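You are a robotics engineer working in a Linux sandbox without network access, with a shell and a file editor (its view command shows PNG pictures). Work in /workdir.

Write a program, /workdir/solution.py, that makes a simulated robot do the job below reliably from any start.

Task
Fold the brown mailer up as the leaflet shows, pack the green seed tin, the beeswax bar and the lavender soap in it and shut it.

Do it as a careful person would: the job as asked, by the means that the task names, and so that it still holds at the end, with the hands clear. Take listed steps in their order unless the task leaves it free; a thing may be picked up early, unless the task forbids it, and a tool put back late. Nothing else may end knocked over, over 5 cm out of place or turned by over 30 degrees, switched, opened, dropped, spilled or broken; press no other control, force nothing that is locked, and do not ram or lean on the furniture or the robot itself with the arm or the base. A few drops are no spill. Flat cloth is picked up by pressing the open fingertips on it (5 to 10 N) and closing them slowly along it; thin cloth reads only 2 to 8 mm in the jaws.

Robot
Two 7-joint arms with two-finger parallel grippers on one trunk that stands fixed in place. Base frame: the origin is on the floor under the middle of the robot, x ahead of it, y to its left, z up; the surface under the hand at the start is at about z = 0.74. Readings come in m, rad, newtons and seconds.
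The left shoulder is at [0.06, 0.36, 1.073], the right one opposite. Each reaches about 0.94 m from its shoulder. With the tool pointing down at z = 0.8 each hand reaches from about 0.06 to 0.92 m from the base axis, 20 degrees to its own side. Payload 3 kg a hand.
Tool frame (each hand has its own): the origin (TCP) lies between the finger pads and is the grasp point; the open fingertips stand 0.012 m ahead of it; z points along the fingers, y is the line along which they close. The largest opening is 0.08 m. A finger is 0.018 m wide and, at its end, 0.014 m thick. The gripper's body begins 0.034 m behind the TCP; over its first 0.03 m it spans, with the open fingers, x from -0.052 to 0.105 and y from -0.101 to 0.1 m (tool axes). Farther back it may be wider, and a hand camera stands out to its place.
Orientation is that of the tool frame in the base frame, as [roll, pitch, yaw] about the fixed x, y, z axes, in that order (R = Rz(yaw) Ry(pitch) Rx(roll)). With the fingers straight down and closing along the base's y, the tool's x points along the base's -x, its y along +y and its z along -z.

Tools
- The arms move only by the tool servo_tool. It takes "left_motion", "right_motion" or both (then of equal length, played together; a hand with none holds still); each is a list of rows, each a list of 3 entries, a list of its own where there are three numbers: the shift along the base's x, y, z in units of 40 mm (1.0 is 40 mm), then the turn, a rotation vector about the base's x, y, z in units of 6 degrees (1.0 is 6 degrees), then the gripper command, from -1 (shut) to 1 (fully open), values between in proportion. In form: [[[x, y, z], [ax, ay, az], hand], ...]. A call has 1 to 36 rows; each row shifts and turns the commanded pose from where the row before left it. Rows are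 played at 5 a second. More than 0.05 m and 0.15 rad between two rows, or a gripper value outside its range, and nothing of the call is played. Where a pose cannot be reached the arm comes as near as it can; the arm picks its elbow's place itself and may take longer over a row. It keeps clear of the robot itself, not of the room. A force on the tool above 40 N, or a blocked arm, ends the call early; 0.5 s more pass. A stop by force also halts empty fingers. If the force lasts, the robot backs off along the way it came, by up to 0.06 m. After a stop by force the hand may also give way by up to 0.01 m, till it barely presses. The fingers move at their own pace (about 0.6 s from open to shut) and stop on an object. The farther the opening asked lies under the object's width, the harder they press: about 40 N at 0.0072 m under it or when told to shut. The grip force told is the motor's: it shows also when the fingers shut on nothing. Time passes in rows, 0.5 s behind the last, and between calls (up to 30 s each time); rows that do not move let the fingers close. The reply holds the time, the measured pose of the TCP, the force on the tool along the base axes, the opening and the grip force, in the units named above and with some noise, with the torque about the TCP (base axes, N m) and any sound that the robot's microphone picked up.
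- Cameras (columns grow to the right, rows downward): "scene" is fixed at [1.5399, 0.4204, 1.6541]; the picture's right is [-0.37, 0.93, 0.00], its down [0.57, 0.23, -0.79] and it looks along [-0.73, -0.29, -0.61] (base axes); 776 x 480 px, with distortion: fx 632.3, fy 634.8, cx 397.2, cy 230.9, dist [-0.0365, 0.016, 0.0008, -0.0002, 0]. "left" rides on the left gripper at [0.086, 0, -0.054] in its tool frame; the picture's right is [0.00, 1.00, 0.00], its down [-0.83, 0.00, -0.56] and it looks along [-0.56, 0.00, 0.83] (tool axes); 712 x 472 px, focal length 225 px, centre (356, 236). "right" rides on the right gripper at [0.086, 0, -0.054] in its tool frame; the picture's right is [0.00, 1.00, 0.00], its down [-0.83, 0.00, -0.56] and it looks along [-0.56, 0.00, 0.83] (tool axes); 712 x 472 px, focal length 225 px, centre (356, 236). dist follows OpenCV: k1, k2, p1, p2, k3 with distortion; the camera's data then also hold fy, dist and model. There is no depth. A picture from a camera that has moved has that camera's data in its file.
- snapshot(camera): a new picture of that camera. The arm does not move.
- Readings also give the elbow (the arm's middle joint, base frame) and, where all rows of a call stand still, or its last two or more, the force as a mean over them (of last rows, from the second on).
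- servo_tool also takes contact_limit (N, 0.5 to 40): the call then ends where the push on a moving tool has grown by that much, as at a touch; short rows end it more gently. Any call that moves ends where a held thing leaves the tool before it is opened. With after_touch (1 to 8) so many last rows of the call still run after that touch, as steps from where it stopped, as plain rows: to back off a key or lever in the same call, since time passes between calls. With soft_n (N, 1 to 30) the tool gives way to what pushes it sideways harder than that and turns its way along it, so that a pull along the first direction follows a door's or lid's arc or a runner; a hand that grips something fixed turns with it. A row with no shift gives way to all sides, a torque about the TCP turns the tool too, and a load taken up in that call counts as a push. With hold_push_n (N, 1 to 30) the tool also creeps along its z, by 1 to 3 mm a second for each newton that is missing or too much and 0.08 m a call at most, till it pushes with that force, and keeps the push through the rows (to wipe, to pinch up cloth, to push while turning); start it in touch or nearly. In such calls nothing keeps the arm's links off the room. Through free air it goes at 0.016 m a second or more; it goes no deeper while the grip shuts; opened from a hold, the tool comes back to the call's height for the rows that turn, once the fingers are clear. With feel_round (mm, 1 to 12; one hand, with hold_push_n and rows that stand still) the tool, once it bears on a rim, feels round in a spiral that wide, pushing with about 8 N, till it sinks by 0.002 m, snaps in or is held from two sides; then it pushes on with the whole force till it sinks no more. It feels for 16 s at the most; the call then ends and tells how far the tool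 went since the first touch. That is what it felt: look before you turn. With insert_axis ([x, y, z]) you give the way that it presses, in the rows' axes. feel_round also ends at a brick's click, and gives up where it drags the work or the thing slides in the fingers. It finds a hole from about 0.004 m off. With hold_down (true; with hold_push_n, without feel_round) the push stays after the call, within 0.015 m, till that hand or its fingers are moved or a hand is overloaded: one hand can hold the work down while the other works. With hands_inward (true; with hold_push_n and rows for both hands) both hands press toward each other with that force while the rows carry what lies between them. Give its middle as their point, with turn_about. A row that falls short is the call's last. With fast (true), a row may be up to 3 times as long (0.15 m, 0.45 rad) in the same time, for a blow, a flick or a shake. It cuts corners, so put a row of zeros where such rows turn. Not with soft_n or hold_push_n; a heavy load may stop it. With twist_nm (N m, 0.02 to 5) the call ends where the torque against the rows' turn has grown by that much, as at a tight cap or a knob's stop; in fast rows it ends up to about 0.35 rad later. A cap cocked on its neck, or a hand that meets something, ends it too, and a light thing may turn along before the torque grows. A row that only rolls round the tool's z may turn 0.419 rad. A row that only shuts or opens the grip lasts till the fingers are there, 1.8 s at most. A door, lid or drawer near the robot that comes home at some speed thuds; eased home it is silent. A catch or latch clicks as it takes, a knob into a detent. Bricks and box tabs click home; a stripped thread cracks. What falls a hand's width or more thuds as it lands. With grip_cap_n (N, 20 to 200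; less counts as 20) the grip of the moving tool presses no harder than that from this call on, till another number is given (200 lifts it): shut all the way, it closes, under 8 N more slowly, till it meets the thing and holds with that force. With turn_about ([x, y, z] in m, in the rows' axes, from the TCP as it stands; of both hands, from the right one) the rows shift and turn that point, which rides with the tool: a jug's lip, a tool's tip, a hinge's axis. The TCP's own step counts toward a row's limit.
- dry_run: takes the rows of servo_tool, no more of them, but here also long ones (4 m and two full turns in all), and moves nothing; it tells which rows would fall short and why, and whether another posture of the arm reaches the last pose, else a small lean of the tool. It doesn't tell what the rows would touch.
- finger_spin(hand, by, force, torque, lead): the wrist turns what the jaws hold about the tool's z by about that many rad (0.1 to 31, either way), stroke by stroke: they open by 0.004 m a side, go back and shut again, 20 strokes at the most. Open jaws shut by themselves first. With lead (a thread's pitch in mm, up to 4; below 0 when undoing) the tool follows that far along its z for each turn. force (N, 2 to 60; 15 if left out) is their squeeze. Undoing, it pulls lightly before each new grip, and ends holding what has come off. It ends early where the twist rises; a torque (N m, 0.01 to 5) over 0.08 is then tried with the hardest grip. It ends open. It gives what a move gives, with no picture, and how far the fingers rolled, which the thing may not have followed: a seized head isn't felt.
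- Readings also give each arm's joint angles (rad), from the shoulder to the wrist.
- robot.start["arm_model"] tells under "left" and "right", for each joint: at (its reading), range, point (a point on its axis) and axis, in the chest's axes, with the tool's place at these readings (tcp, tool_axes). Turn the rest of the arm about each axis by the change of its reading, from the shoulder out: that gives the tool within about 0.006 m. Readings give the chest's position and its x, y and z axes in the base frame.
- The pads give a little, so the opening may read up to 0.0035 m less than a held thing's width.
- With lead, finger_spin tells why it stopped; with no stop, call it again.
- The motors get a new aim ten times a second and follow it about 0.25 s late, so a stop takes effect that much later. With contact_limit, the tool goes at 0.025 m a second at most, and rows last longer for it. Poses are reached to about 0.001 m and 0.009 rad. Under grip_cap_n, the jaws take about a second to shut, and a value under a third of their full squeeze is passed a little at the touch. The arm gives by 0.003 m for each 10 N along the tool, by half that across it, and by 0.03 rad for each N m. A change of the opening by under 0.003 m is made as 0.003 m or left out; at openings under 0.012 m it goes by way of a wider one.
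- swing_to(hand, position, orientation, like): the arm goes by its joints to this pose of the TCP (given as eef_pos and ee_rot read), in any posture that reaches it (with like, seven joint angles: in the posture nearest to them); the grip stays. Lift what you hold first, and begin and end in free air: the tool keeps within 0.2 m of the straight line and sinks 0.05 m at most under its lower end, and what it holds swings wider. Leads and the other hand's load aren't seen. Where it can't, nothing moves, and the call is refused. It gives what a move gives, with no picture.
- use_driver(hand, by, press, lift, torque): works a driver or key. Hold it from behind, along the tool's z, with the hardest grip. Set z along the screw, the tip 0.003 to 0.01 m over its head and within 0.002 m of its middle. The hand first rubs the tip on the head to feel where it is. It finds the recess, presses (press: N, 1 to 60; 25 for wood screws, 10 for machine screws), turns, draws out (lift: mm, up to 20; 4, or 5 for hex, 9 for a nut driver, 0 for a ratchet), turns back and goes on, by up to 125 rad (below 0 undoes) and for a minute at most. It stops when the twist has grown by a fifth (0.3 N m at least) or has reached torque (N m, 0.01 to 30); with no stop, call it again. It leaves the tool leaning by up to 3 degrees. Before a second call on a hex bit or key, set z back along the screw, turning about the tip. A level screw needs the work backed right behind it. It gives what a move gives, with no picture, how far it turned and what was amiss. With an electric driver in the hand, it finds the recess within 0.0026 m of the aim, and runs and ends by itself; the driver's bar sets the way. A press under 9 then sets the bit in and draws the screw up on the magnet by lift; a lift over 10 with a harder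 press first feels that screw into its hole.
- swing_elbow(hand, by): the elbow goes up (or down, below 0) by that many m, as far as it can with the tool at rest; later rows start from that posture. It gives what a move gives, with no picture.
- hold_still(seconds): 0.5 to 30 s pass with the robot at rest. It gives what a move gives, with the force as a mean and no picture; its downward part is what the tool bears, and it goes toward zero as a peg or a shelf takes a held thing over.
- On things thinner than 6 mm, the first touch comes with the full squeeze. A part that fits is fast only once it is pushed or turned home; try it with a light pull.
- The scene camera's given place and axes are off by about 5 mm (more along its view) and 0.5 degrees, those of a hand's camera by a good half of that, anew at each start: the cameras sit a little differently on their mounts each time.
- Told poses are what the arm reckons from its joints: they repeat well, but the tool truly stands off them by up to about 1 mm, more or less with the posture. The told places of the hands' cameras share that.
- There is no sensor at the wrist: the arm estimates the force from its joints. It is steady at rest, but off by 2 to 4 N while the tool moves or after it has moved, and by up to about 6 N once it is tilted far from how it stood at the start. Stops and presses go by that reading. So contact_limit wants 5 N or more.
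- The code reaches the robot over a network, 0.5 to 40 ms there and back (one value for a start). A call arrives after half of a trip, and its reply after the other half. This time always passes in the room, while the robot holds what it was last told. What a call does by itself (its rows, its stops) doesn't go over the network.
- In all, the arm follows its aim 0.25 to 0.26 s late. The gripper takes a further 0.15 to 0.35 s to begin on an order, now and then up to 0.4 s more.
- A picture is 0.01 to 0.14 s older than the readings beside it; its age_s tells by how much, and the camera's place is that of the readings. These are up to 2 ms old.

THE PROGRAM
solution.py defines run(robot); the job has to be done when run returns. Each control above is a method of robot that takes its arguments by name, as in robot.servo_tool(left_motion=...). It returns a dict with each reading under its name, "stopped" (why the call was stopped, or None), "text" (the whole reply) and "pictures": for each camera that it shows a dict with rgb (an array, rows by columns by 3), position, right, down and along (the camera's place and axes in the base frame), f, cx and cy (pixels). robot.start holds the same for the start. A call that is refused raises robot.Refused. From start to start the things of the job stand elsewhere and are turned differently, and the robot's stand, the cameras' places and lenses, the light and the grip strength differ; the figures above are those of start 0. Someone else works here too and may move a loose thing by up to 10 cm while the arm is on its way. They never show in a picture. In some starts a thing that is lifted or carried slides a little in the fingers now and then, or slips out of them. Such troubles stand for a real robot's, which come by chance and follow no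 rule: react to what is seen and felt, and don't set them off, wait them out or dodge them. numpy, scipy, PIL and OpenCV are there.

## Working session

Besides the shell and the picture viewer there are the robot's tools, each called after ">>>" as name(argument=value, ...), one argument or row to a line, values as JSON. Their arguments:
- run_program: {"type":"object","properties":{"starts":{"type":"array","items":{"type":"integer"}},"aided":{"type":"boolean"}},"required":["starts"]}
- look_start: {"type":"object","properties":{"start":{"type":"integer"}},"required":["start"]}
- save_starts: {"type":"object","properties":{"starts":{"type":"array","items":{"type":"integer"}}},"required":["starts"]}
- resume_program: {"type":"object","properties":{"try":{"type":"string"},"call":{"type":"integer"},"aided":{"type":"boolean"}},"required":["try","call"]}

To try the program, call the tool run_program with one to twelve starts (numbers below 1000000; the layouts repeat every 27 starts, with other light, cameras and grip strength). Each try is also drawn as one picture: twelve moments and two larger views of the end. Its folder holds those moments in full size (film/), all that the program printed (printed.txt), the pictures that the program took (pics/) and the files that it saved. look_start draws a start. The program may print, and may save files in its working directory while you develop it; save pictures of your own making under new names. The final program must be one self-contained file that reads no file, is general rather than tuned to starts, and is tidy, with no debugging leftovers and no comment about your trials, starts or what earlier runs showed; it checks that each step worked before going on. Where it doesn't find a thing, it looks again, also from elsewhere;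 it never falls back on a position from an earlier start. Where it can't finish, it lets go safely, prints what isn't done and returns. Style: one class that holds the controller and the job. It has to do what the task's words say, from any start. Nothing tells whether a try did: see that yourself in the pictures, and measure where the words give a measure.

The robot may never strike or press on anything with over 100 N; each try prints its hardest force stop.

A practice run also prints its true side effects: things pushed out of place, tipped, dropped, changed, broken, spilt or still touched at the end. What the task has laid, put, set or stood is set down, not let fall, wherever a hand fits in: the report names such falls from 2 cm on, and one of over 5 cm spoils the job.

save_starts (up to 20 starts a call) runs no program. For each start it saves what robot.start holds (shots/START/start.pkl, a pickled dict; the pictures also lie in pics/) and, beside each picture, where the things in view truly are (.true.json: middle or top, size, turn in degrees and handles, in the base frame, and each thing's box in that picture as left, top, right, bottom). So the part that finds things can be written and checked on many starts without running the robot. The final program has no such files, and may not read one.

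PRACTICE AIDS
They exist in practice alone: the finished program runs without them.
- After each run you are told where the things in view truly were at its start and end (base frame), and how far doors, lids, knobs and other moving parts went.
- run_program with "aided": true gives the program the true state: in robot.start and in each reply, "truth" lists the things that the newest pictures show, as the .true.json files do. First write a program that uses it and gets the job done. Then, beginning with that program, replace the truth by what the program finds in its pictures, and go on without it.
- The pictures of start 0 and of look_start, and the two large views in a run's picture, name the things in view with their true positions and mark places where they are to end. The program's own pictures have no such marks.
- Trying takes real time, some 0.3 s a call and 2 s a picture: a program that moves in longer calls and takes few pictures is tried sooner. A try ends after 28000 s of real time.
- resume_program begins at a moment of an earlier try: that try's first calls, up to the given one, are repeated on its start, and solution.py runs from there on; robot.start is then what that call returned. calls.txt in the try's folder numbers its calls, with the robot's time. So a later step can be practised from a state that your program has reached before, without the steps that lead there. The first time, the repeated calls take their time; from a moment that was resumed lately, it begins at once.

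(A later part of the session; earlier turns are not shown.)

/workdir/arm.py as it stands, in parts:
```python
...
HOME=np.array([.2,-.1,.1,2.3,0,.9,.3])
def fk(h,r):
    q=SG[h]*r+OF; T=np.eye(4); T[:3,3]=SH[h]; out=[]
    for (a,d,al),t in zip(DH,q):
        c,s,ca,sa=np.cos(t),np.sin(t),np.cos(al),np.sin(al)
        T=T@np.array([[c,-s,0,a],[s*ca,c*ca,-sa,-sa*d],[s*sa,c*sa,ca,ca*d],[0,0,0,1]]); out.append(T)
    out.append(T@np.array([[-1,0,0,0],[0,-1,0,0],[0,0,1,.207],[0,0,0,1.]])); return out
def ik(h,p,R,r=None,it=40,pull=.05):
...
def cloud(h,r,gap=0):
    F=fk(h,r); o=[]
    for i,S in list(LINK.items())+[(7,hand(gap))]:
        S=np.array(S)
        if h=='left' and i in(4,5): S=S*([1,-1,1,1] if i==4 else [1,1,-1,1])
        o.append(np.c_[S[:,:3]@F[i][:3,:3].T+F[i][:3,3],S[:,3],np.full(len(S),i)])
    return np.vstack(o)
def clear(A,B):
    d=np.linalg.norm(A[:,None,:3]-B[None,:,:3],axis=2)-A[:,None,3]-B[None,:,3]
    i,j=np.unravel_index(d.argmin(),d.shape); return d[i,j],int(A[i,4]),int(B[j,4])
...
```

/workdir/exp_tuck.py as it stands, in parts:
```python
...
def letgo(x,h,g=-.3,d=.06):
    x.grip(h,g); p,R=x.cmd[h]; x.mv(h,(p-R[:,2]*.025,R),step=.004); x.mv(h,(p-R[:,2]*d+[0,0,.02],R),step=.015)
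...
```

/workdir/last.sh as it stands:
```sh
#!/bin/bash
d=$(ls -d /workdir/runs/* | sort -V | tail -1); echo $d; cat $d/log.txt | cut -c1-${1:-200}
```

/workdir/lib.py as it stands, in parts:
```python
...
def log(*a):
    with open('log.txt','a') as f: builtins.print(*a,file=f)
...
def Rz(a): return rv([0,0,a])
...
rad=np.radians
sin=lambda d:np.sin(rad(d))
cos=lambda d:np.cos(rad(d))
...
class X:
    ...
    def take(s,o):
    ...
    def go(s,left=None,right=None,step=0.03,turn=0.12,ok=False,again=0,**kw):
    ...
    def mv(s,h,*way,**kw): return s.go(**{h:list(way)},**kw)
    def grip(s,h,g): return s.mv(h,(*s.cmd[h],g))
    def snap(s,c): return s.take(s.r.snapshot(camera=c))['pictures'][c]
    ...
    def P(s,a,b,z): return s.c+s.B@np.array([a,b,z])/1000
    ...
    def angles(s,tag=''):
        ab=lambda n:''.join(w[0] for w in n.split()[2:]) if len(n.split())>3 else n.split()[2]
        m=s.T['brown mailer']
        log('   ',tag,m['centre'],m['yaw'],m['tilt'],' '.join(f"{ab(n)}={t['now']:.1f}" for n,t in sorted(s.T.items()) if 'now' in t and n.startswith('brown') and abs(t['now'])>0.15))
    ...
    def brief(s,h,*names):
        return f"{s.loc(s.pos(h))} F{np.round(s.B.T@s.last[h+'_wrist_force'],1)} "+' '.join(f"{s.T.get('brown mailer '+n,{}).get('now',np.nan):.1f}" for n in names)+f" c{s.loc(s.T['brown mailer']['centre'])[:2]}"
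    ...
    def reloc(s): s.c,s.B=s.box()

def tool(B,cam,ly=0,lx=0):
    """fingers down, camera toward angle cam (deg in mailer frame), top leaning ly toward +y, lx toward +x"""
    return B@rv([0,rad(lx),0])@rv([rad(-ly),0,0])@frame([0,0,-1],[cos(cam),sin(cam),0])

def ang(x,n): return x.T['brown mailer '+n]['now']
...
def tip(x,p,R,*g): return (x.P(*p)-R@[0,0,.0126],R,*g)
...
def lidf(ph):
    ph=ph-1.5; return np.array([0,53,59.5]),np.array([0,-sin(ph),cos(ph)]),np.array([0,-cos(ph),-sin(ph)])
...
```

```bash
cd /workdir && cp solution.py exp_pack.py
tail -8 runs/056_start14/calls.txt
cat > solution.py <<'E'
import sys,os
sys.path.insert(0,'/workdir')
from lib import *
def onflap(x,ph,ta,d,lean,off=0):
    H,u,f=lidf(ph); om=ph-1.5+ta; R=tool(x.B,90,-lean)
    c=H+u*99.6+d*np.array([0,-sin(om),cos(om)])+(9.5+off)*np.array([0,cos(om),sin(om)])
    return (x.P(*c)-R[:,2]*.0046,R)
@guarded
def run(robot):
    x=X(robot); x.snap('scene'); x.reloc(); x.g['right']=x.g['left']=-1; B=x.B
    w,h='left','right'; N=('lid','tuck flap','back wall','front wall','left lid wing','right lid wing')
    ph,ta=ang(x,'lid'),ang(x,'tuck flap'); F=lambda *a,**k:onflap(x,*a,**k)
    a=F(ph,ta,30,0,15)
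    x.go(left=[tip(x,(-150,60,270),tool(B,135)),(a[0]+[0,0,.06],a[1]),a],right=[tip(x,(260,40,250),tool(B,90))])
    for a in((ph,ta,30,0),(0,56,28,0),(20,60,26,5),(35,64,24,20),(45,68,23,35),(50,72,23,45)):
        x.mv(w,F(*a),step=.008); log(a,x.brief(w,*N))
    R=tool(B,90)
    x.mv(h,tip(x,(60,75,170),R),tip(x,(0,72,90),R),step=.015); x.mv(h,tip(x,(0,68,44),R),tip(x,(0,64.5,44),R),step=.006); log('back',x.brief(h,*N)); x.snap('scene')
    for a in((51,85,23,50),(52,100,23,55),(52,115,23,60),(60,115,23,62),(66,112,23,65),(70,110,23,65)):
        x.mv(w,F(*a),step=.005); log(a,x.brief(w,*N),x.brief(h))
    x.snap('scene')
    p,R=x.cmd[w]; x.mv(w,(p+B@[0,-.012,0],R),step=.003); log('eased',x.brief(w,*N)); x.mv(w,(p+B@[0,-.05,.02],R),step=.01); log('off',x.brief(w,*N))
    p,R=x.cmd[h]; x.mv(h,(p+B@[0,.01,0],R),(p+B@[0,.01,.1],R),tip(x,(260,40,250),R),step=.02); x.snap('scene'); x.angles('free')
    R=tool(B,90,-10)
    x.mv(w,tip(x,(0,-80,150),tool(B,90,-30)),tip(x,(0,-24,125),R)); x.mv(w,tip(x,(0,-26,98),R),step=.008)
    for y,z in((-30,85),(-32,75),(-33,68),(-33,64),(-33,61),(-33,58),(-33,55)):
        x.mv(w,tip(x,(0,y,z),R),step=.003); log(z,x.brief(w,*N))
    x.take(robot.hold_still(seconds=8)); x.mv(w,tip(x,(0,-33,70),R),step=.003); x.mv(w,tip(x,(-150,-60,150),R)); x.snap('scene'); x.angles('free'); x.take(robot.hold_still(seconds=20)); x.snap('scene'); x.angles('later')
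E
```

```text
382 654.6 s servo_tool
383 655.9 s servo_tool
384 657.9 s servo_tool
385 657.9 s snapshot
386 661.1 s servo_tool
387 664.4 s servo_tool
388 666.8 s servo_tool
389 668.0 s servo_tool
```

>>> resume_program(
  try="056_start14",
  call=386,
  aided=true,
)

```text
start 14: the program crashed; ended at 661 s after 1 calls; force stops 0; side effects: none; picture: runs/057_start14/film.png
truly, at the start (base frame, m): brown mailer middle [0.621, -0.043, 0.742], turned 172.0 degrees; green seed tin middle [0.871, 0.072, 0.748], turned 52.0 degrees; brown mailer inside top [0.621, -0.047, 0.743], turned 172.0 degrees; beeswax bar middle [0.893, -0.077, 0.748], turned 81.0 degrees; lavender soap middle [0.347, -0.061, 0.749], turned -107.0 degrees; mailer leaflet middle [0.632, -0.403, 0.873], turned 174.0 degrees; brown mailer front wall middle [0.633, 0.037, 0.742], turned to 0.0 degrees (shut 90.0, open 0.0); brown mailer right front ear middle [0.522, 0.052, 0.742], turned to -0.0 degrees (shut 90.0, open 0.0); brown mailer tuck flap middle [0.587, -0.275, 0.742], turned to -0.0 degrees (shut 90.0, open 0.0); brown mailer right lid wing middle [0.496, -0.186, 0.742], turned to 0.0 degrees (shut 90.0, open 0.0); brown mailer left front ear middle [0.744, 0.019, 0.742], turned to -0.0 degrees (shut 90.0, open 0.0); brown mailer lid middle [0.598, -0.201, 0.742], turned to 0.0 degrees (shut 90.0, open 0.0); brown mailer right back ear middle [0.499, -0.105, 0.741], turned to 0.0 degrees (shut 90.0, open 0.0); brown mailer back wall middle [0.61, -0.123, 0.741], turned to 0.0 degrees (shut 90.0, open 0.0); brown mailer left lid wing middle [0.7, -0.216, 0.742], turned to 0.0 degrees (shut 90.0, open 0.0); brown mailer right outer wall middle [0.5,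 -0.025, 0.742], turned to -0.0 degrees (shut 90.0, open 0.0)
truly, at the end (base frame, m): brown mailer middle [0.601, 0.065, 0.741], turned -88.0 degrees; green seed tin middle [0.879, 0.083, 0.748], turned 35.0 degrees; brown mailer inside top [0.605, 0.065, 0.743], turned -88.0 degrees; beeswax bar middle [0.893, -0.077, 0.748], turned 81.0 degrees; lavender soap middle [0.6, 0.115, 0.752], turned -178.0 degrees; brown mailer left lid wing middle [0.645, 0.147, 0.854], turned to 93.4 degrees (shut 90.0, open 0.0); brown mailer left wall top middle [0.597, 0.155, 0.799], turned to 92.9 degrees (shut 90.0, open 0.0); brown mailer right lid wing middle [0.651, -0.012, 0.854], turned to 99.8 degrees (shut 90.0, open 0.0); brown mailer left outer wall middle [0.597, 0.158, 0.771], turned to 89.5 degrees (shut 90.0, open 0.0); brown mailer left inner wall middle [0.597, 0.151, 0.771], turned to 86.4 degrees (shut 90.0, open 0.0); brown mailer right wall top middle [0.604, -0.026, 0.799], turned to 93.5 degrees (shut 90.0, open 0.0); mailer leaflet middle [0.632, -0.403, 0.873], turned 174.0 degrees; brown mailer tuck flap middle [0.668, 0.067, 0.915], turned to 52.9 degrees (shut 90.0, open 0.0); brown mailer left back ear middle [0.627, 0.156, 0.769], turned to 89.4 degrees (shut 90.0, open 0.0); brown mailer right front ear middle [0.575, -0.027, 0.769], turned to 89.4 degrees (shut 90.0, open 0.0); brown mailer right outer wall middle [0.604, -0.029, 0.771], turned to 89.5 degrees (shut 90.0, open 0.0)
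truly, parts that move: brown mailer front wall turns from 90 (shut) to 0 (open) degrees: 0 at the start, 0 to 89.4 on the way, 89.4 at the end; brown mailer right front ear turns from 90 (shut) to 0 (open) degrees: -0 at the start, -0 to 89.4 on the way, 89.4 at the end; brown mailer tuck flap turns from 90 (shut) to 0 (open) degrees: -0 at the start, -0 to 52.9 on the way, 52.9 at the end; brown mailer right lid wing turns from 90 (shut) to 0 (open) degrees: 0 at the start, 0 to 99.8 on the way, 99.8 at the end; brown mailer left front ear turns from 90 (shut) to 0 (open) degrees: -0 at the start, -0 to -0 on the way, -0 at the end; brown mailer lid turns from 90 (shut) to 0 (open) degrees: 0 at the start, -16.7 to 0 on the way, -16.7 at the end; brown mailer right back ear turns from 90 (shut) to 0 (open) degrees: 0 at the start, 0 to 89.4 on the way, 89.4 at the end; brown mailer back wall turns from 90 (shut) to 0 (open) degrees: 0 at the start, 0 to 89.3 on the way, 89.3 at the end
Traceback (most recent call last):
  File "/workdir/lib.py", line 19, in run
    try: f(robot)
         ~^^^^^^^
  File "solution.py", line 12, in run
    ph,ta=ang(x,'lid'),ang(x,'tuck flap'); F=lambda *a,**k:onflap(x,*a,**k)
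          ~~~^^^^^^^^^
  File "/workdir/lib.py", line 111, in ang
    def ang(x,n): return x.T['brown mailer '+n]['now']
                         ~~~^^^^^^^^^^^^^^^^^^^
KeyError: 'brown mailer lid'
```

```bash
cd /workdir && ./last.sh
```

```text
/workdir/runs/057_start14cat: /workdir/runs/057_start14/log.txt: No such file or directory
```

```bash
cd /workdir && python - <<'E'
s=open('solution.py').read()
s=s.replace("ph,ta=ang(x,'lid'),ang(x,'tuck flap');","ph,ta=-16.7,52.9;").replace("right=[tip(x,(260,40,250),tool(B,90))])","right=[tip(x,(260,40,250),tool(B,90))]); x.snap('scene')")
s=s.replace("x.snap('scene'); x.reloc(); x.g['right']","x.snap('left'); x.snap('scene'); x.reloc(); x.g['right']")
open('solution.py','w').write(s)
E
```

```text
(no output)
```

>>> resume_program(
  try="056_start14",
  call=386,
  aided=true,
)

```text
start 14: the program ran to its end; ended at 679 s after 11 calls; force stops 0; side effects: swap box flap is still touched; picture: runs/058_start14/film.png
truly, at the start (base frame, m): brown mailer middle [0.621, -0.043, 0.742], turned 172.0 degrees; green seed tin middle [0.871, 0.072, 0.748], turned 52.0 degrees; brown mailer inside top [0.621, -0.047, 0.743], turned 172.0 degrees; beeswax bar middle [0.893, -0.077, 0.748], turned 81.0 degrees; lavender soap middle [0.347, -0.061, 0.749], turned -107.0 degrees; mailer leaflet middle [0.632, -0.403, 0.873], turned 174.0 degrees; brown mailer front wall middle [0.633, 0.037, 0.742], turned to 0.0 degrees (shut 90.0, open 0.0); brown mailer right front ear middle [0.522, 0.052, 0.742], turned to -0.0 degrees (shut 90.0, open 0.0); brown mailer tuck flap middle [0.587, -0.275, 0.742], turned to -0.0 degrees (shut 90.0, open 0.0); brown mailer right lid wing middle [0.496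, -0.186, 0.742], turned to 0.0 degrees (shut 90.0, open 0.0); brown mailer left front ear middle [0.744, 0.019, 0.742], turned to -0.0 degrees (shut 90.0, open 0.0); brown mailer lid middle [0.598, -0.201, 0.742], turned to 0.0 degrees (shut 90.0, open 0.0); brown mailer right back ear middle [0.499, -0.105, 0.741], turned to 0.0 degrees (shut 90.0, open 0.0); brown mailer back wall middle [0.61, -0.123, 0.741], turned to 0.0 degrees (shut 90.0, open 0.0); brown mailer left lid wing middle [0.7, -0.216, 0.742], turned to 0.0 degrees (shut 90.0, open 0.0); brown mailer right outer wall middle [0.5, -0.025, 0.742], turned to -0.0 degrees (shut 90.0, open 0.0)
truly, at the end (base frame, m): brown mailer middle [0.599, 0.063, 0.741], turned -89.0 degrees; green seed tin middle [0.879, 0.083, 0.748], turned 35.0 degrees; brown mailer inside top [0.603, 0.063, 0.743], turned -89.0 degrees; beeswax bar middle [0.893, -0.077, 0.748], turned 81.0 degrees; lavender soap middle [0.596, 0.115, 0.752], turned -180.0 degrees; brown mailer tuck flap middle [0.557, 0.062, 0.853], turned to 81.5 degrees (shut 90.0, open 0.0); brown mailer lid middle [0.613, 0.063, 0.834], turned to 44.5 degrees (shut 90.0, open 0.0); brown mailer back wall middle [0.65, 0.063, 0.771], turned to 91.3 degrees (shut 90.0, open 0.0); brown mailer front wall middle [0.547, 0.062, 0.77], turned to 89.4 degrees (shut 90.0, open 0.0); brown mailer right lid wing middle [0.6, -0.016, 0.82], turned to 99.8 degrees (shut 90.0, open 0.0); brown mailer left lid wing middle [0.597, 0.143, 0.819], turned to 93.4 degrees (shut 90.0, open 0.0); brown mailer left wall top middle [0.597, 0.153, 0.799], turned to 92.9 degrees (shut 90.0, open 0.0); brown mailer right wall top middle [0.6, -0.028, 0.799], turned to 93.5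 degrees (shut 90.0, open 0.0); brown mailer left outer wall middle [0.597, 0.156, 0.771], turned to 89.5 degrees (shut 90.0, open 0.0); brown mailer right inner wall middle [0.6, -0.024, 0.771], turned to 85.8 degrees (shut 90.0, open 0.0); brown mailer right outer wall middle [0.6, -0.031, 0.771], turned to 89.5 degrees (shut 90.0, open 0.0)
truly, parts that move: brown mailer front wall turns from 90 (shut) to 0 (open) degrees: 0 at the start, 0 to 89.4 on the way, 89.4 at the end; brown mailer right front ear turns from 90 (shut) to 0 (open) degrees: -0 at the start, -0 to -0 on the way, -0 at the end; brown mailer tuck flap turns from 90 (shut) to 0 (open) degrees: -0 at the start, -0 to 87.3 on the way, 81.5 at the end; brown mailer right lid wing turns from 90 (shut) to 0 (open) degrees: 0 at the start, 0 to 99.8 on the way, 99.8 at the end; brown mailer left front ear turns from 90 (shut) to 0 (open) degrees: -0 at the start, -0 to -0 on the way, -0 at the end; brown mailer lid turns from 90 (shut) to 0 (open) degrees: 0 at the start, -16.7 to 44.5 on the way, 44.5 at the end; brown mailer right back ear turns from 90 (shut) to 0 (open) degrees: 0 at the start, 0 to 0 on the way, 0 at the end; brown mailer back wall turns from 90 (shut) to 0 (open) degrees: 0 at the start, 0 to 91.3 on the way, 91.3 at the end
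```

```bash
cd /workdir && ./last.sh
```

```text
/workdir/runs/058_start14
(-16.7, 52.9, 30, 0) [  0.2  74.5 189. ] F[-0.5  2.8  0.7] -15.9 53.2 89.3 nan 93.4 99.8 c[0. 0.]
(0, 56, 28, 0) [ -0.2  37.6 187.9] F[-2.9  1.7 -1.9] -5.2 57.5 90.6 89.4 93.4 99.8 c[-0.3 -9. ]
(20, 60, 26, 5) [  0.6  -3.5 173.7] F[-2.4  0.9  0.8] 11.3 70.8 91.1 89.4 93.4 99.8 c[  0.6 -12. ]
(35, 64, 24, 20) [  0.3 -28.7 154.4] F[-0.7  1.6  3.8] 25.2 83.3 91.3 89.4 93.4 99.8 c[  0.6 -11. ]
(45, 68, 23, 35) [  0.6 -43.6 137. ] F[-2.9 -0.1  4.3] 37.2 86.3 91.3 89.4 93.4 99.8 c[ 1.7 -8.1]
(50, 72, 23, 45) [  0.5 -50.  126.6] F[-1.3 -0.5  3.3] 43.3 87.3 91.3 89.4 93.4 99.8 c[ 1.8 -6.1]
  CLEARANCE 11 -3 (7, 4, 21)
  CLEARANCE 12 -37 (7, 4, 8)
ABORT
```

```bash
cd /workdir
cp solution.py exp_close.py; tail -4 runs/058_start14/calls.txt; cat > t.py <<'E'
from lib import *
I=np.eye(3)
def solve(h,p,R):
    # go from home via yaw interpolation
    r=arm.HOME.copy(); F=arm.fk(h,r)[7]; best=None
    for q7 in(-2.8,-1.3,.3,1.6):
        r=arm.HOME.copy(); r[6]=q7; r,e=arm.ik(h,p,R,r,it=60)
        for k in range(12): r,e=arm.ik(h,p,R,r,it=6)
        if best is None or e<best[1]-1e-3: best=(r,e)
    return best
for yaw in(-90,-110,-135,-180):
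  for c in((.6,.05),(.52,.05),(.6,.25)):
    B=Rz(rad(yaw)); o=np.array([*c,.74]); out=[]
    for w,h,s in(('left','right',1),)+((('right','left',-1),) if yaw==-90 else ()):
        for lx in(0,20,40):
          for az in(0,15):
            R1=B@Rz(rad(-az*s))@tool(I,90,-55); p1=o+B@[0,-.038,.09]
            R2=tool(B,90,0,lx*s); p2=o+B@[0,.0645,.044]-R2[:,2]*.0126
            (r1,e1),(r2,e2)=solve(w,p1,R1),solve(h,p2,R2)
            d=arm.clear(arm.cloud(w,r1),arm.cloud(h,r2))
            out.append(f"{w[0]}{lx},{az}:{d[0]*1000:.0f}"+('!' if max(e1,e2)>.002 else ''))
    print(yaw,c,*out)
E
python t.py
```

```text
394 670.7 s servo_tool
395 671.9 s servo_tool
396 672.8 s servo_tool
397 678.5 s servo_tool
-90 (0.6, 0.05) l0,0:-13 l0,15:-13 l20,0:14 l20,15:14 l40,0:32 l40,15:46 r0,0:-14 r0,15:-14 r20,0:7 r20,15:7 r40,0:38 r40,15:39
-90 (0.52, 0.05) l0,0:-7 l0,15:-7 l20,0:26 l20,15:26 l40,0:28 l40,15:45 r0,0:-11 r0,15:-11 r20,0:15 r20,15:15 r40,0:31 r40,15:46
-90 (0.6, 0.25) l0,0:-11! l0,15:-11! l20,0:20! l20,15:30! l40,0:29 l40,15:40! r0,0:-11 r0,15:-11 r20,0:-6 r20,15:-6 r40,0:28 r40,15:29
-110 (0.6, 0.05) l0,0:3 l0,15:1! l20,0:38 l20,15:42! l40,0:33 l40,15:47!
-110 (0.52, 0.05) l0,0:13 l0,15:23! l20,0:41 l20,15:45! l40,0:35 l40,15:48!
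-110 (0.6, 0.25) l0,0:17! l0,15:29! l20,0:40 l20,15:42 l40,0:42 l40,15:46
-135 (0.6, 0.05) l0,0:36 l0,15:36 l20,0:41 l20,15:42 l40,0:45 l40,15:46
-135 (0.52, 0.05) l0,0:38 l0,15:38 l20,0:41 l20,15:42 l40,0:44 l40,15:46
-135 (0.6, 0.25) l0,0:38! l0,15:38! l20,0:41 l20,15:42 l40,0:45 l40,15:46
-180 (0.6, 0.05) l0,0:38 l0,15:38 l20,0:41 l20,15:42 l40,0:45 l40,15:46
-180 (0.52, 0.05) l0,0:38 l0,15:38 l20,0:41 l20,15:42 l40,0:45 l40,15:46
-180 (0.6, 0.25) l0,0:38 l0,15:38 l20,0:41 l20,15:42 l40,0:44 l40,15:46
```

```bash
cd /workdir && cat > t.py <<'E'
from lib import *
I=np.eye(3)
def solve(h,p,R):
    best=None
    for q7 in(.3,-1.3,-2.8,1.6):
        r=arm.HOME.copy(); r[6]=q7; r,e=arm.ik(h,p,R,r,it=60)
        for k in range(12): r,e=arm.ik(h,p,R,r,it=6)
        if best is None or e<best[1]-1e-3: best=(r,e)
    return best
for yaw in(-90,):
  for c in((.6,.05),(.52,.05),(.6,.25),(.55,.3)):
    B=Rz(rad(yaw)); o=np.array([*c,.74])
    for w,h,s in(('left','right',1),('right','left',-1)):
        out=[]
        for lean in(45,55):
         for lx in(0,10,20):
            R1=B@tool(I,-90,-lean); p1=o+B@[0,-.038,.09]
            R2=tool(B,90,0,lx*s); p2=o+B@[0,.0645,.044]-R2[:,2]*.0126
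            (r1,e1),(r2,e2)=solve(w,p1,R1),solve(h,p2,R2)
            d=arm.clear(arm.cloud(w,r1),arm.cloud(h,r2))
            out.append(f"{lean},{lx}:{d[0]*1000:.0f}({d[1]}{d[2]})"+('!' if max(e1,e2)>.002 else ''))
        print(yaw,c,w,*out,r1.round(1))
E
python t.py
```

```text
-90 (0.6, 0.05) left 45,0:18(64) 45,10:23(64) 45,20:21(74) 55,0:39(74) 55,10:41(74) 55,20:39(74) [ 2.   1.5 -1.1  2.1  2.3  0.2 -0.6]
-90 (0.6, 0.05) right 45,0:17(64) 45,10:21(64) 45,20:24(74) 55,0:39(74) 55,10:40(74) 55,20:41(77) [ 1.8  1.2 -0.9  2.1  0.7 -0.2  0.7]
-90 (0.52, 0.05) left 45,0:24(64) 45,10:27(74) 45,20:17(74) 55,0:41(77) 55,10:42(77) 55,20:36(74) [ 2.2  1.4 -1.1  2.3  2.2  0.2 -0.5]
-90 (0.52, 0.05) right 45,0:20(64) 45,10:26(64) 45,20:19(74) 55,0:46(64)! 55,10:46(77)! 55,20:42(74)! [ 1.5  0.9 -0.4  2.   1.5 -0.6 -0.3]
-90 (0.6, 0.25) left 45,0:-53(44)! 45,10:-52(44)! 45,20:-42(44)! 55,0:-67(44)! 55,10:-14(44)! 55,20:-10(44)! [ 1.9  1.5 -1.2  2.4  2.8  0.6 -1.2]
-90 (0.6, 0.25) right 45,0:20(64) 45,10:22(64) 45,20:30(64) 55,0:36(54) 55,10:42(77) 55,20:41(77) [ 1.1  1.  -0.2  1.4 -1.2  0.6  2. ]
-90 (0.55, 0.3) left 45,0:-44(44)! 45,10:-29(74)! 45,20:-35(44)! 55,0:-6(74)! 55,10:-12(74)! 55,20:34(74)! [-1.4  0.9  1.2  2.7 -2.9  0.9  2.1]
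-90 (0.55, 0.3) right 45,0:22(64) 45,10:25(64) 45,20:35(64) 55,0:38(54) 55,10:42(77) 55,20:41(77) [ 1.2  1.  -0.2  1.3 -1.1  0.7  2. ]
```

```bash
cd /workdir
python - <<'E'
p=open('exp_pack.py').read()
head=p[:p.index('@guarded')]
s=head+'''def onflap(x,ph,ta,d,lean,off=0):
    H,u,f=lidf(ph); om=ph-1.5+ta; R=tool(x.B,-90,-lean)
    c=H+u*99.6+d*np.array([0,-sin(om),cos(om)])+(9.5+off)*np.array([0,cos(om),sin(om)])
    return (x.P(*c)-R[:,2]*.0046,R)
@guarded
def run(robot):
    x=X(robot); x.snap('scene'); x.reloc(); x.g['right']=-1; B=x.B
    p,R=x.cmd['left']; x.mv('left',(p+[-.03,.1,.03],R),([.5,.36,1.02],lean(90,0),-1))
    p,R=x.cmd['right']; c=np.array([.52,-.03,.74]); up=np.array([0,0,.01]); a0=x.T['brown mailer']['yaw']
    W=[(x.c+(c-x.c)*t+Rz(rad(-a0*t))@(p-x.c)+up,Rz(rad(-a0*t))@R) for t in np.linspace(0,1,6)]
    x.mv('right',*W,(W[-1][0]-up,W[-1][1]),step=.015); x.angles('turned')
    letgo(x,'right',-.2); x.mv('right',([.42,-.14,.98],lean(-90,0))); x.snap('scene'); x.reloc(); B=x.B; x.angles('free')
    RP=tool(B,-90,-5)
    def pack(h,n,w,u,z):
        put(x,h,tip(x,(u,1,z),RP)[0],RP,w)
    h='right'; back=lambda a:lean(a if sin(a)<0 else a+180,5)
    pick(x,h,'lavender soap',back,14,40); pack(h,0,40,0,17); x.mv(h,tip(x,(0,-5,100),RP),tip(x,(0,-30,230),RP,-1)); x.snap('scene'); x.reloc(); B=x.B; log('CLOSE',x.n)
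    w,h='right','left'; N=('lid','tuck flap','back wall','front wall','left lid wing','right lid wing')
    ph,ta=-16.7,52.9; F=lambda *a,**k:onflap(x,*a,**k)
    a=F(ph,ta,30,0,15)
    x.go(right=[(a[0]+[0,0,.04],a[1]),a],left=[tip(x,(0,300,230),tool(B,90))]); x.snap('scene')
    for a in((ph,ta,30,0),(-9,62,29,0),(4,70,28,0),(20,76,26,5),(35,80,24,20),(45,82,23,35),(50,84,23,42)):
        x.mv(w,F(*a),step=.008); log(a,x.brief(w,*N))
    R=tool(B,90,3)
    x.mv(h,tip(x,(0,100,130),R),tip(x,(0,78,90),R),step=.02); x.mv(h,tip(x,(0,78,44),R),tip(x,(0,64.5,44),R),step=.006); log('back',x.brief(h,*N)); x.snap('scene')
    for a in((52,100,23,45),(52,115,23,45),(60,115,23,45),(66,112,23,45),(70,110,23,45)):
        x.mv(w,F(*a),step=.005); log(a,x.brief(w,*N),x.brief(h))
    x.snap('scene')
    p,R=x.cmd[w]; x.mv(w,(p+B@[0,-.012,0],R),step=.003); log('eased',x.brief(w,*N)); x.mv(w,(p+B@[0,-.05,.02],R),step=.01); log('off',x.brief(w,*N))
    p,R=x.cmd[h]; x.mv(h,(p+B@[0,.01,0],R),(p+B@[0,.01,.1],R),tip(x,(0,300,230),R),step=.02); x.snap('scene'); x.angles('free'); log('PRESS',x.n)
    R=tool(B,-90,-5)
    x.mv(w,tip(x,(0,-80,150),tool(B,-90,-20)),tip(x,(0,-24,125),R)); x.mv(w,tip(x,(0,-26,98),R),step=.008)
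    for y,z in((-30,85),(-32,75),(-33,68),(-33,64),(-33,61),(-33,58),(-33,55)):
        x.mv(w,tip(x,(0,y,z),R),step=.003); log(z,x.brief(w,*N))
    x.take(robot.hold_still(seconds=8)); x.mv(w,tip(x,(0,-33,70),R),step=.003); x.mv(w,tip(x,(-100,-60,200),R)); x.snap('scene'); x.angles('free'); x.take(robot.hold_still(seconds=20)); x.snap('scene'); x.angles('later')
'''
open('solution.py','w').write(s)
E
```

```text
(no output)
```

>>> resume_program(
  try="053_start14",
  call=354,
  aided=true,
)

```text
start 14: the program ran to its end; ended at 620 s after 3 calls; force stops 0; side effects: swap box right side is still touched; swap box right inner is still touched; swap box front is still touched; picture: runs/059_start14/film.png
truly, at the start (base frame, m): brown mailer middle [0.621, -0.043, 0.742], turned 172.0 degrees; green seed tin middle [0.871, 0.072, 0.748], turned 52.0 degrees; brown mailer inside top [0.621, -0.047, 0.743], turned 172.0 degrees; beeswax bar middle [0.893, -0.077, 0.748], turned 81.0 degrees; lavender soap middle [0.347, -0.061, 0.749], turned -107.0 degrees; mailer leaflet middle [0.632, -0.403, 0.873], turned 174.0 degrees; brown mailer front wall middle [0.633, 0.037, 0.742], turned to 0.0 degrees (shut 90.0, open 0.0); brown mailer right front ear middle [0.522, 0.052, 0.742], turned to -0.0 degrees (shut 90.0, open 0.0); brown mailer tuck flap middle [0.587, -0.275, 0.742], turned to -0.0 degrees (shut 90.0, open 0.0); brown mailer right lid wing middle [0.496, -0.186, 0.742], turned to 0.0 degrees (shut 90.0, open 0.0); brown mailer left front ear middle [0.744, 0.019, 0.742], turned to -0.0 degrees (shut 90.0, open 0.0); brown mailer lid middle [0.598, -0.201, 0.742], turned to 0.0 degrees (shut 90.0, open 0.0); brown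 mailer right back ear middle [0.499, -0.105, 0.741], turned to 0.0 degrees (shut 90.0, open 0.0); brown mailer back wall middle [0.61, -0.123, 0.741], turned to 0.0 degrees (shut 90.0, open 0.0); brown mailer left lid wing middle [0.7, -0.216, 0.742], turned to 0.0 degrees (shut 90.0, open 0.0); brown mailer right outer wall middle [0.5, -0.025, 0.742], turned to -0.0 degrees (shut 90.0, open 0.0)
truly, at the end (base frame, m): brown mailer middle [0.588, 0.049, 0.751], turned -73.0 degrees; green seed tin middle [0.879, 0.083, 0.748], turned 35.0 degrees; brown mailer inside top [0.592, 0.05, 0.752], turned -73.0 degrees; beeswax bar middle [0.893, -0.077, 0.748], turned 81.0 degrees; lavender soap middle [0.346, -0.061, 0.749], turned -107.0 degrees; brown mailer right front ear middle [0.587, -0.046, 0.78], turned to 89.4 degrees (shut 90.0, open 0.0); brown mailer right wall top middle [0.615, -0.037, 0.81], turned to 94.2 degrees (shut 90.0, open 0.0); brown mailer right inner wall middle [0.614, -0.034, 0.781], turned to 85.9 degrees (shut 90.0, open 0.0); brown mailer right outer wall middle [0.616, -0.04, 0.781], turned to 89.6 degrees (shut 90.0, open 0.0); brown mailer right back ear middle [0.643, -0.028, 0.78], turned to 89.4 degrees (shut 90.0, open 0.0); brown mailer front wall middle [0.538, 0.033, 0.78], turned to 89.2 degrees (shut 90.0, open 0.0); brown mailer right lid wing middle [0.656, -0.011, 0.864], turned to 99.7 degrees (shut 90.0, open 0.0); brown mailer back wall middle [0.637, 0.064, 0.78], turned to 89.2 degrees (shut 90.0, open 0.0); brown mailer lid middle [0.652, 0.07, 0.857], turned to -16.7 degrees (shut 90.0, open 0.0); brown mailer left inner wall middle [0.562, 0.131, 0.779], turned to 86.4 degrees (shut 90.0, open 0.0); brown mailer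 tuck flap middle [0.651, 0.07, 0.925], turned to 52.9 degrees (shut 90.0, open 0.0)
truly, parts that move: brown mailer front wall turns from 90 (shut) to 0 (open) degrees: 0 at the start, 0 to 89.3 on the way, 89.2 at the end; brown mailer right front ear turns from 90 (shut) to 0 (open) degrees: -0 at the start, -0 to 89.4 on the way, 89.4 at the end; brown mailer tuck flap turns from 90 (shut) to 0 (open) degrees: -0 at the start, -0 to 52.9 on the way, 52.9 at the end; brown mailer right lid wing turns from 90 (shut) to 0 (open) degrees: 0 at the start, 0 to 99.8 on the way, 99.7 at the end; brown mailer left front ear turns from 90 (shut) to 0 (open) degrees: -0 at the start, -0 to -0 on the way, -0 at the end; brown mailer lid turns from 90 (shut) to 0 (open) degrees: 0 at the start, -16.7 to 0 on the way, -16.7 at the end; brown mailer right back ear turns from 90 (shut) to 0 (open) degrees: 0 at the start, 0 to 89.4 on the way, 89.4 at the end; brown mailer back wall turns from 90 (shut) to 0 (open) degrees: 0 at the start, 0 to 89.2 on the way, 89.2 at the end
```

```bash
cd /workdir && ./last.sh
```

```text
/workdir/runs/059_start14
  short 3 right [-21.7204  10.3894  10.4   ] ['right hand out of reach, approached as far as the arm can: row 4 (row 4: joint 6 at its end (1 is at the shoulder); short by 0.004 m and 0.052 rad)']
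ABORT
```

```bash
cd /workdir
python - <<'E'
import json,numpy as np,arm
from scipy.spatial.transform import Rotation as Rot
np.set_printoptions(precision=2,suppress=True,linewidth=200)
for f,idx in(('051_start14',range(0,24,2)),('053_start14',list(range(3,38,2)))):
    L=[json.loads(l) for l in open(f'runs/{f}/joints.txt')]
    for i in idx:
        if i>=len(L): break
        v=L[i]; z=lambda e:Rot.from_euler('xyz',e).as_matrix()[:,2]
        print(f[:3],i,'L',np.array(v[0]),z(v[1]),np.array(v[2]),'R',np.array(v[3]),z(v[4]),np.array(v[5]))
E
```

```text
051 0 L [0.55 0.12 0.79] [ 0.05 -0.5  -0.86] [-0.58  0.81  0.83  2.33 -0.36  0.12 -1.16] R [ 0.61 -0.03  0.84] [ 0. -0. -1.] [ 0.51  0.59  0.04  1.86 -0.04  0.69  0.56]
051 2 L [0.55 0.12 0.79] [ 0.05 -0.5  -0.86] [-0.58  0.81  0.83  2.33 -0.36  0.12 -1.16] R [ 0.59 -0.13  0.88] [-0. -0. -1.] [ 0.39  0.36  0.03  2.11 -0.01  0.67  0.41]
051 4 L [0.55 0.15 0.86] [ 0.05 -0.5  -0.86] [-0.87  0.69  1.09  2.42 -0.31  0.26 -1.18] R [ 0.59 -0.13  0.88] [-0. -0. -1.] [ 0.39  0.36  0.03  2.11 -0.01  0.67  0.41]
051 6 L [0.57 0.15 0.79] [ 0.71  0.02 -0.71] [-0.94  1.37  1.21  2.38 -2.54  1.21  1.78] R [ 0.59 -0.13  0.88] [-0. -0. -1.] [ 0.39  0.36  0.03  2.12 -0.01  0.67  0.41]
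051 8 L [0.57 0.15 0.79] [ 0.71  0.02 -0.71] [-0.94  1.37  1.21  2.38 -2.54  1.21  1.78] R [ 0.71 -0.1   0.85] [-0.01  0.66 -0.75] [-0.3   0.84  0.67  1.74  0.41  0.62 -1.77]
051 10 L [0.57 0.15 0.79] [ 0.71  0.01 -0.71] [-0.95  1.37  1.21  2.38 -2.54  1.21  1.78] R [ 0.68 -0.07  0.85] [-0.01  0.67 -0.75] [-0.29  0.82  0.71  1.81  0.44  0.54 -1.76]
051 12 L [0.57 0.15 0.79] [ 0.71  0.02 -0.71] [-0.95  1.37  1.21  2.38 -2.54  1.21  1.78] R [ 0.64 -0.06  0.85] [ 0.22  0.63 -0.75] [-0.31  0.76  0.82  2.05  0.69  0.11 -1.69]
051 14 L [0.57 0.15 0.79] [ 0.71  0.02 -0.71] [-0.94  1.37  1.21  2.38 -2.54  1.22  1.78] R [ 0.64 -0.02  0.84] [ 0.58  0.33 -0.75] [-0.    0.86  0.79  1.98  0.94 -0.57 -1.21]
051 16 L [0.57 0.15 0.79] [ 0.7   0.02 -0.71] [-0.94  1.37  1.21  2.38 -2.54  1.22  1.78] R [ 0.65 -0.01  0.84] [ 0.65  0.16 -0.75] [ 0.41  0.84  0.43  1.76  1.28 -0.57 -1.09]
051 18 L [0.57 0.15 0.79] [ 0.7   0.02 -0.71] [-0.94  1.37  1.21  2.38 -2.54  1.22  1.78] R [ 0.66 -0.    0.84] [ 0.65  0.13 -0.75] [ 0.49  0.85  0.34  1.69  1.39 -0.55 -1.13]
051 20 L [0.57 0.15 0.79] [ 0.71  0.01 -0.71] [-0.95  1.37  1.21  2.38 -2.54  1.21  1.78] R [ 0.58 -0.11  0.88] [ 0.46  0.48 -0.74] [-0.5   0.62  0.94  2.47  0.23 -0.38 -0.87]
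053 3 L [0.53 0.15 0.85] [ 0.7   0.01 -0.71] [-1.05  1.29  1.36  2.56 -2.41  1.28  1.77] R [ 0.58 -0.11  0.88] [ 0.46  0.48 -0.75] [-0.5   0.62  0.94  2.47  0.23 -0.38 -0.87]
053 5 L [0.56 0.28 0.9 ] [ 0. -0. -1.] [-1.27  1.33  1.58  2.27 -1.38  1.42  1.01] R [ 0.54 -0.03  0.86] [ 0.7   0.03 -0.71] [ 1.17  0.61 -0.26  2.23  1.22 -0.5  -0.34]
053 7 L [0.56 0.28 0.9 ] [ 0. -0. -1.] [-1.27  1.33  1.58  2.27 -1.38  1.42  1.01] R [ 0.58 -0.03  0.79] [ 0.7   0.03 -0.71] [ 1.1   0.84 -0.28  2.11  0.95 -0.49 -0.07]
053 9 L [0.69 0.19 0.85] [ 0.03 -0.67 -0.74] [-0.97  1.45  1.29  1.84 -0.88  0.78 -1.05] R [ 0.58 -0.03  0.79] [ 0.7   0.03 -0.71] [ 1.1   0.84 -0.28  2.11  0.95 -0.49 -0.07]
053 11 L [0.65 0.2  0.85] [ 0.09 -0.66 -0.74] [-1.09  1.4   1.25  2.05 -0.96  0.63 -0.9 ] R [ 0.58 -0.03  0.79] [ 0.71  0.03 -0.71] [ 1.09  0.84 -0.28  2.11  0.95 -0.49 -0.07]
053 13 L [0.62 0.17 0.84] [ 0.49 -0.45 -0.74] [-0.86  1.01  0.98  2.09 -2.12  0.17  0.99] R [ 0.58 -0.03  0.79] [ 0.7   0.03 -0.71] [ 1.09  0.84 -0.28  2.1   0.95 -0.49 -0.07]
053 15 L [0.63 0.14 0.84] [ 0.64 -0.18 -0.74] [-0.84  1.1   1.16  2.16 -2.28  0.69  1.52] R [ 0.58 -0.03  0.79] [ 0.71  0.03 -0.71] [ 1.1   0.84 -0.28  2.1   0.96 -0.48 -0.07]
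053 17 L [0.64 0.13 0.84] [ 0.66 -0.12 -0.74] [-0.81  1.1   1.17  2.15 -2.27  0.79  1.61] R [ 0.58 -0.03  0.79] [ 0.7   0.03 -0.71] [ 1.1   0.84 -0.28  2.1   0.96 -0.48 -0.07]
053 19 L [0.56 0.24 0.88] [ 0.49 -0.45 -0.74] [-1.15  0.85  1.07  2.32 -2.16  0.07  1.  ] R [ 0.58 -0.03  0.79] [ 0.7   0.03 -0.71] [ 1.1   0.84 -0.28  2.1   0.95 -0.49 -0.07]
053 21 L [0.69 0.11 0.93] [-0.3  -0.01 -0.95] [-0.33  1.14  1.19  1.23 -0.81  1.61 -0.79] R [ 0.58 -0.03  0.79] [ 0.71  0.03 -0.71] [ 1.1   0.84 -0.28  2.11  0.95 -0.49 -0.07]
053 23 L [0.7  0.11 0.93] [-0.08 -0.   -1.  ] [-0.43  1.06  1.19  1.46 -0.93  1.35 -0.71] R [ 0.58 -0.03  0.79] [ 0.7   0.03 -0.71] [ 1.1   0.84 -0.28  2.1   0.96 -0.48 -0.07]
053 25 L [0.67 0.11 0.92] [ 0.69  0.02 -0.73] [-0.56  0.74  1.05  2.04 -1.91  0.73  0.2 ] R [ 0.58 -0.03  0.79] [ 0.7   0.03 -0.71] [ 1.1   0.84 -0.28  2.1   0.96 -0.48 -0.07]
053 27 L [0.66 0.11 0.9 ] [ 0.93  0.03 -0.37] [-0.48  0.73  0.98  2.17 -2.52  1.03  0.74] R [ 0.58 -0.03  0.79] [ 0.7   0.03 -0.71] [ 1.1   0.84 -0.28  2.1   0.96 -0.48 -0.07]
053 29 L [0.67 0.11 0.92] [ 0.54  0.02 -0.84] [-0.59  0.76  1.09  1.99 -1.58  0.74 -0.09] R [ 0.58 -0.03  0.79] [ 0.71  0.03 -0.71] [ 1.1   0.84 -0.28  2.1   0.96 -0.49 -0.07]
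053 31 L [0.65 0.11 0.97] [ 0.54  0.02 -0.84] [-0.69  0.65  1.21  2.08 -1.48  0.75 -0.11] R [ 0.58 -0.03  0.79] [ 0.71  0.03 -0.71] [ 1.1   0.84 -0.28  2.11  0.95 -0.49 -0.07]
```

```bash
cd /workdir
python - <<'E'
s=open('solution.py').read()
a=s.index("    p,R=x.cmd['left']; x.mv('left',(p+[-.03"); b=s.index("    RP=tool(B,-90,-5)")
s=s[:a]+'''    p,R=x.cmd['left']; x.mv('left',(p+[-.03,.1,.03],R),([.5,.36,1.02],lean(135,0),-1)); home(x,'left',[.5,.36,1.02],lean(135,0))
    letgo(x,'right',-.2); x.mv('right',([.5,-.1,.98],lean(180,0))); home(x,'right',[.5,-.1,.98],lean(-90,0)); x.snap('scene'); x.reloc(); B=x.B
    R=tool(B,0,-4); x.mv('right',(*tip(x,(0,-60,110),R),-.2)); x.mv('right',tip(x,(0,-53,36),R),step=.012); x.grip('right',-1); x.angles('grip')
    p,R=x.cmd['right']; c=np.array([.54,-.03,.74]); up=np.array([0,0,.01]); a0=x.T['brown mailer']['yaw']
    W=[(x.c+(c-x.c)*t+Rz(rad(-a0*t))@(p-x.c)+up,Rz(rad(-a0*t))@R) for t in np.linspace(0,1,6)]
    x.mv('right',*W,(W[-1][0]-up,W[-1][1]),step=.015); x.angles('turned')
    letgo(x,'right',-.2); x.mv('right',([.42,-.14,.98],lean(-90,0))); x.snap('scene'); x.reloc(); B=x.B; x.angles('free')
'''+s[b:]
s=s.replace("@guarded",'''def home(x,h,p,R):
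    r=arm.HOME.copy()
    for k in range(20): r,e=arm.ik(h,np.array(p),R,r,it=8)
    j=x.last[h+'_joint angles']; o=x.take(x.r.swing_to(hand=h,position=list(p),orientation=Rot.from_matrix(R).as_euler('xyz').tolist(),like=r.tolist())); x.cmd[h]=(np.array(p),R)
    log('home',j,r,o[h+'_joint angles'],o['stopped'],o['clock'],x.pos(h)-p,o['text'][:200])
@guarded''')
open('solution.py','w').write(s)
E
```

```text
(no output)
```

>>> resume_program(
  try="053_start14",
  call=354,
  aided=true,
)

```text
start 14: the program ran to its end; ended at 747 s after 74 calls; force stops 0; side effects: none; picture: runs/060_start14/film.png
truly, at the start (base frame, m): brown mailer middle [0.621, -0.043, 0.742], turned 172.0 degrees; green seed tin middle [0.871, 0.072, 0.748], turned 52.0 degrees; brown mailer inside top [0.621, -0.047, 0.743], turned 172.0 degrees; beeswax bar middle [0.893, -0.077, 0.748], turned 81.0 degrees; lavender soap middle [0.347, -0.061, 0.749], turned -107.0 degrees; mailer leaflet middle [0.632, -0.403, 0.873], turned 174.0 degrees; brown mailer front wall middle [0.633, 0.037, 0.742], turned to 0.0 degrees (shut 90.0, open 0.0); brown mailer right front ear middle [0.522, 0.052, 0.742], turned to -0.0 degrees (shut 90.0, open 0.0); brown mailer tuck flap middle [0.587, -0.275, 0.742], turned to -0.0 degrees (shut 90.0, open 0.0); brown mailer right lid wing middle [0.496, -0.186, 0.742], turned to 0.0 degrees (shut 90.0, open 0.0); brown mailer left front ear middle [0.744, 0.019, 0.742], turned to -0.0 degrees (shut 90.0, open 0.0); brown mailer lid middle [0.598, -0.201, 0.742], turned to 0.0 degrees (shut 90.0, open 0.0); brown mailer right back ear middle [0.499, -0.105, 0.741], turned to 0.0 degrees (shut 90.0, open 0.0); brown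 mailer back wall middle [0.61, -0.123, 0.741], turned to 0.0 degrees (shut 90.0, open 0.0); brown mailer left lid wing middle [0.7, -0.216, 0.742], turned to 0.0 degrees (shut 90.0, open 0.0); brown mailer right outer wall middle [0.5, -0.025, 0.742], turned to -0.0 degrees (shut 90.0, open 0.0)
truly, at the end (base frame, m): brown mailer middle [0.541, 0.019, 0.741], turned 0.0 degrees; green seed tin middle [0.879, 0.083, 0.748], turned 35.0 degrees; brown mailer inside top [0.541, 0.023, 0.743], turned 0.0 degrees; beeswax bar middle [0.893, -0.077, 0.748], turned 81.0 degrees; lavender soap middle [0.539, 0.018, 0.752], turned -90.0 degrees; brown mailer tuck flap middle [0.541, -0.005, 0.885], turned to 62.0 degrees (shut 90.0, open 0.0); brown mailer left lid wing middle [0.46, 0.027, 0.833], turned to 93.3 degrees (shut 90.0, open 0.0); brown mailer left wall top middle [0.451, 0.019, 0.799], turned to 92.8 degrees (shut 90.0, open 0.0); brown mailer left front ear middle [0.451, -0.01, 0.769], turned to 89.4 degrees (shut 90.0, open 0.0); brown mailer lid middle [0.541, 0.045, 0.843], turned to 28.9 degrees (shut 90.0, open 0.0); brown mailer left outer wall middle [0.447, 0.019, 0.771], turned to 89.5 degrees (shut 90.0, open 0.0); brown mailer left inner wall middle [0.454, 0.019, 0.771], turned to 86.4 degrees (shut 90.0, open 0.0); brown mailer front wall middle [0.541, -0.033, 0.77], turned to 89.5 degrees (shut 90.0, open 0.0); brown mailer left back ear middle [0.451, 0.047, 0.769], turned to 89.4 degrees (shut 90.0, open 0.0); brown mailer right lid wing middle [0.619, 0.028, 0.833], turned to 99.6 degrees (shut 90.0, open 0.0); brown mailer back wall middle [0.541, 0.07, 0.771], turned to 90.6 degrees (shut 90.0, open 0.0)
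truly, parts that move: brown mailer front wall turns from 90 (shut) to 0 (open) degrees: 0 at the start, 0 to 89.5 on the way, 89.5 at the end; brown mailer right front ear turns from 90 (shut) to 0 (open) degrees: -0 at the start, -0 to 89.4 on the way, 89.4 at the end; brown mailer tuck flap turns from 90 (shut) to 0 (open) degrees: -0 at the start, -0 to 113.4 on the way, 62 at the end; brown mailer right lid wing turns from 90 (shut) to 0 (open) degrees: 0 at the start, 0 to 99.8 on the way, 99.6 at the end; brown mailer left front ear turns from 90 (shut) to 0 (open) degrees: -0 at the start, -0 to 89.4 on the way, 89.4 at the end; brown mailer lid turns from 90 (shut) to 0 (open) degrees: 0 at the start, -16.7 to 53.8 on the way, 28.9 at the end; brown mailer right back ear turns from 90 (shut) to 0 (open) degrees: 0 at the start, 0 to 89.5 on the way, 89.5 at the end; brown mailer back wall turns from 90 (shut) to 0 (open) degrees: 0 at the start, 0 to 91.3 on the way, 90.6 at the end
```

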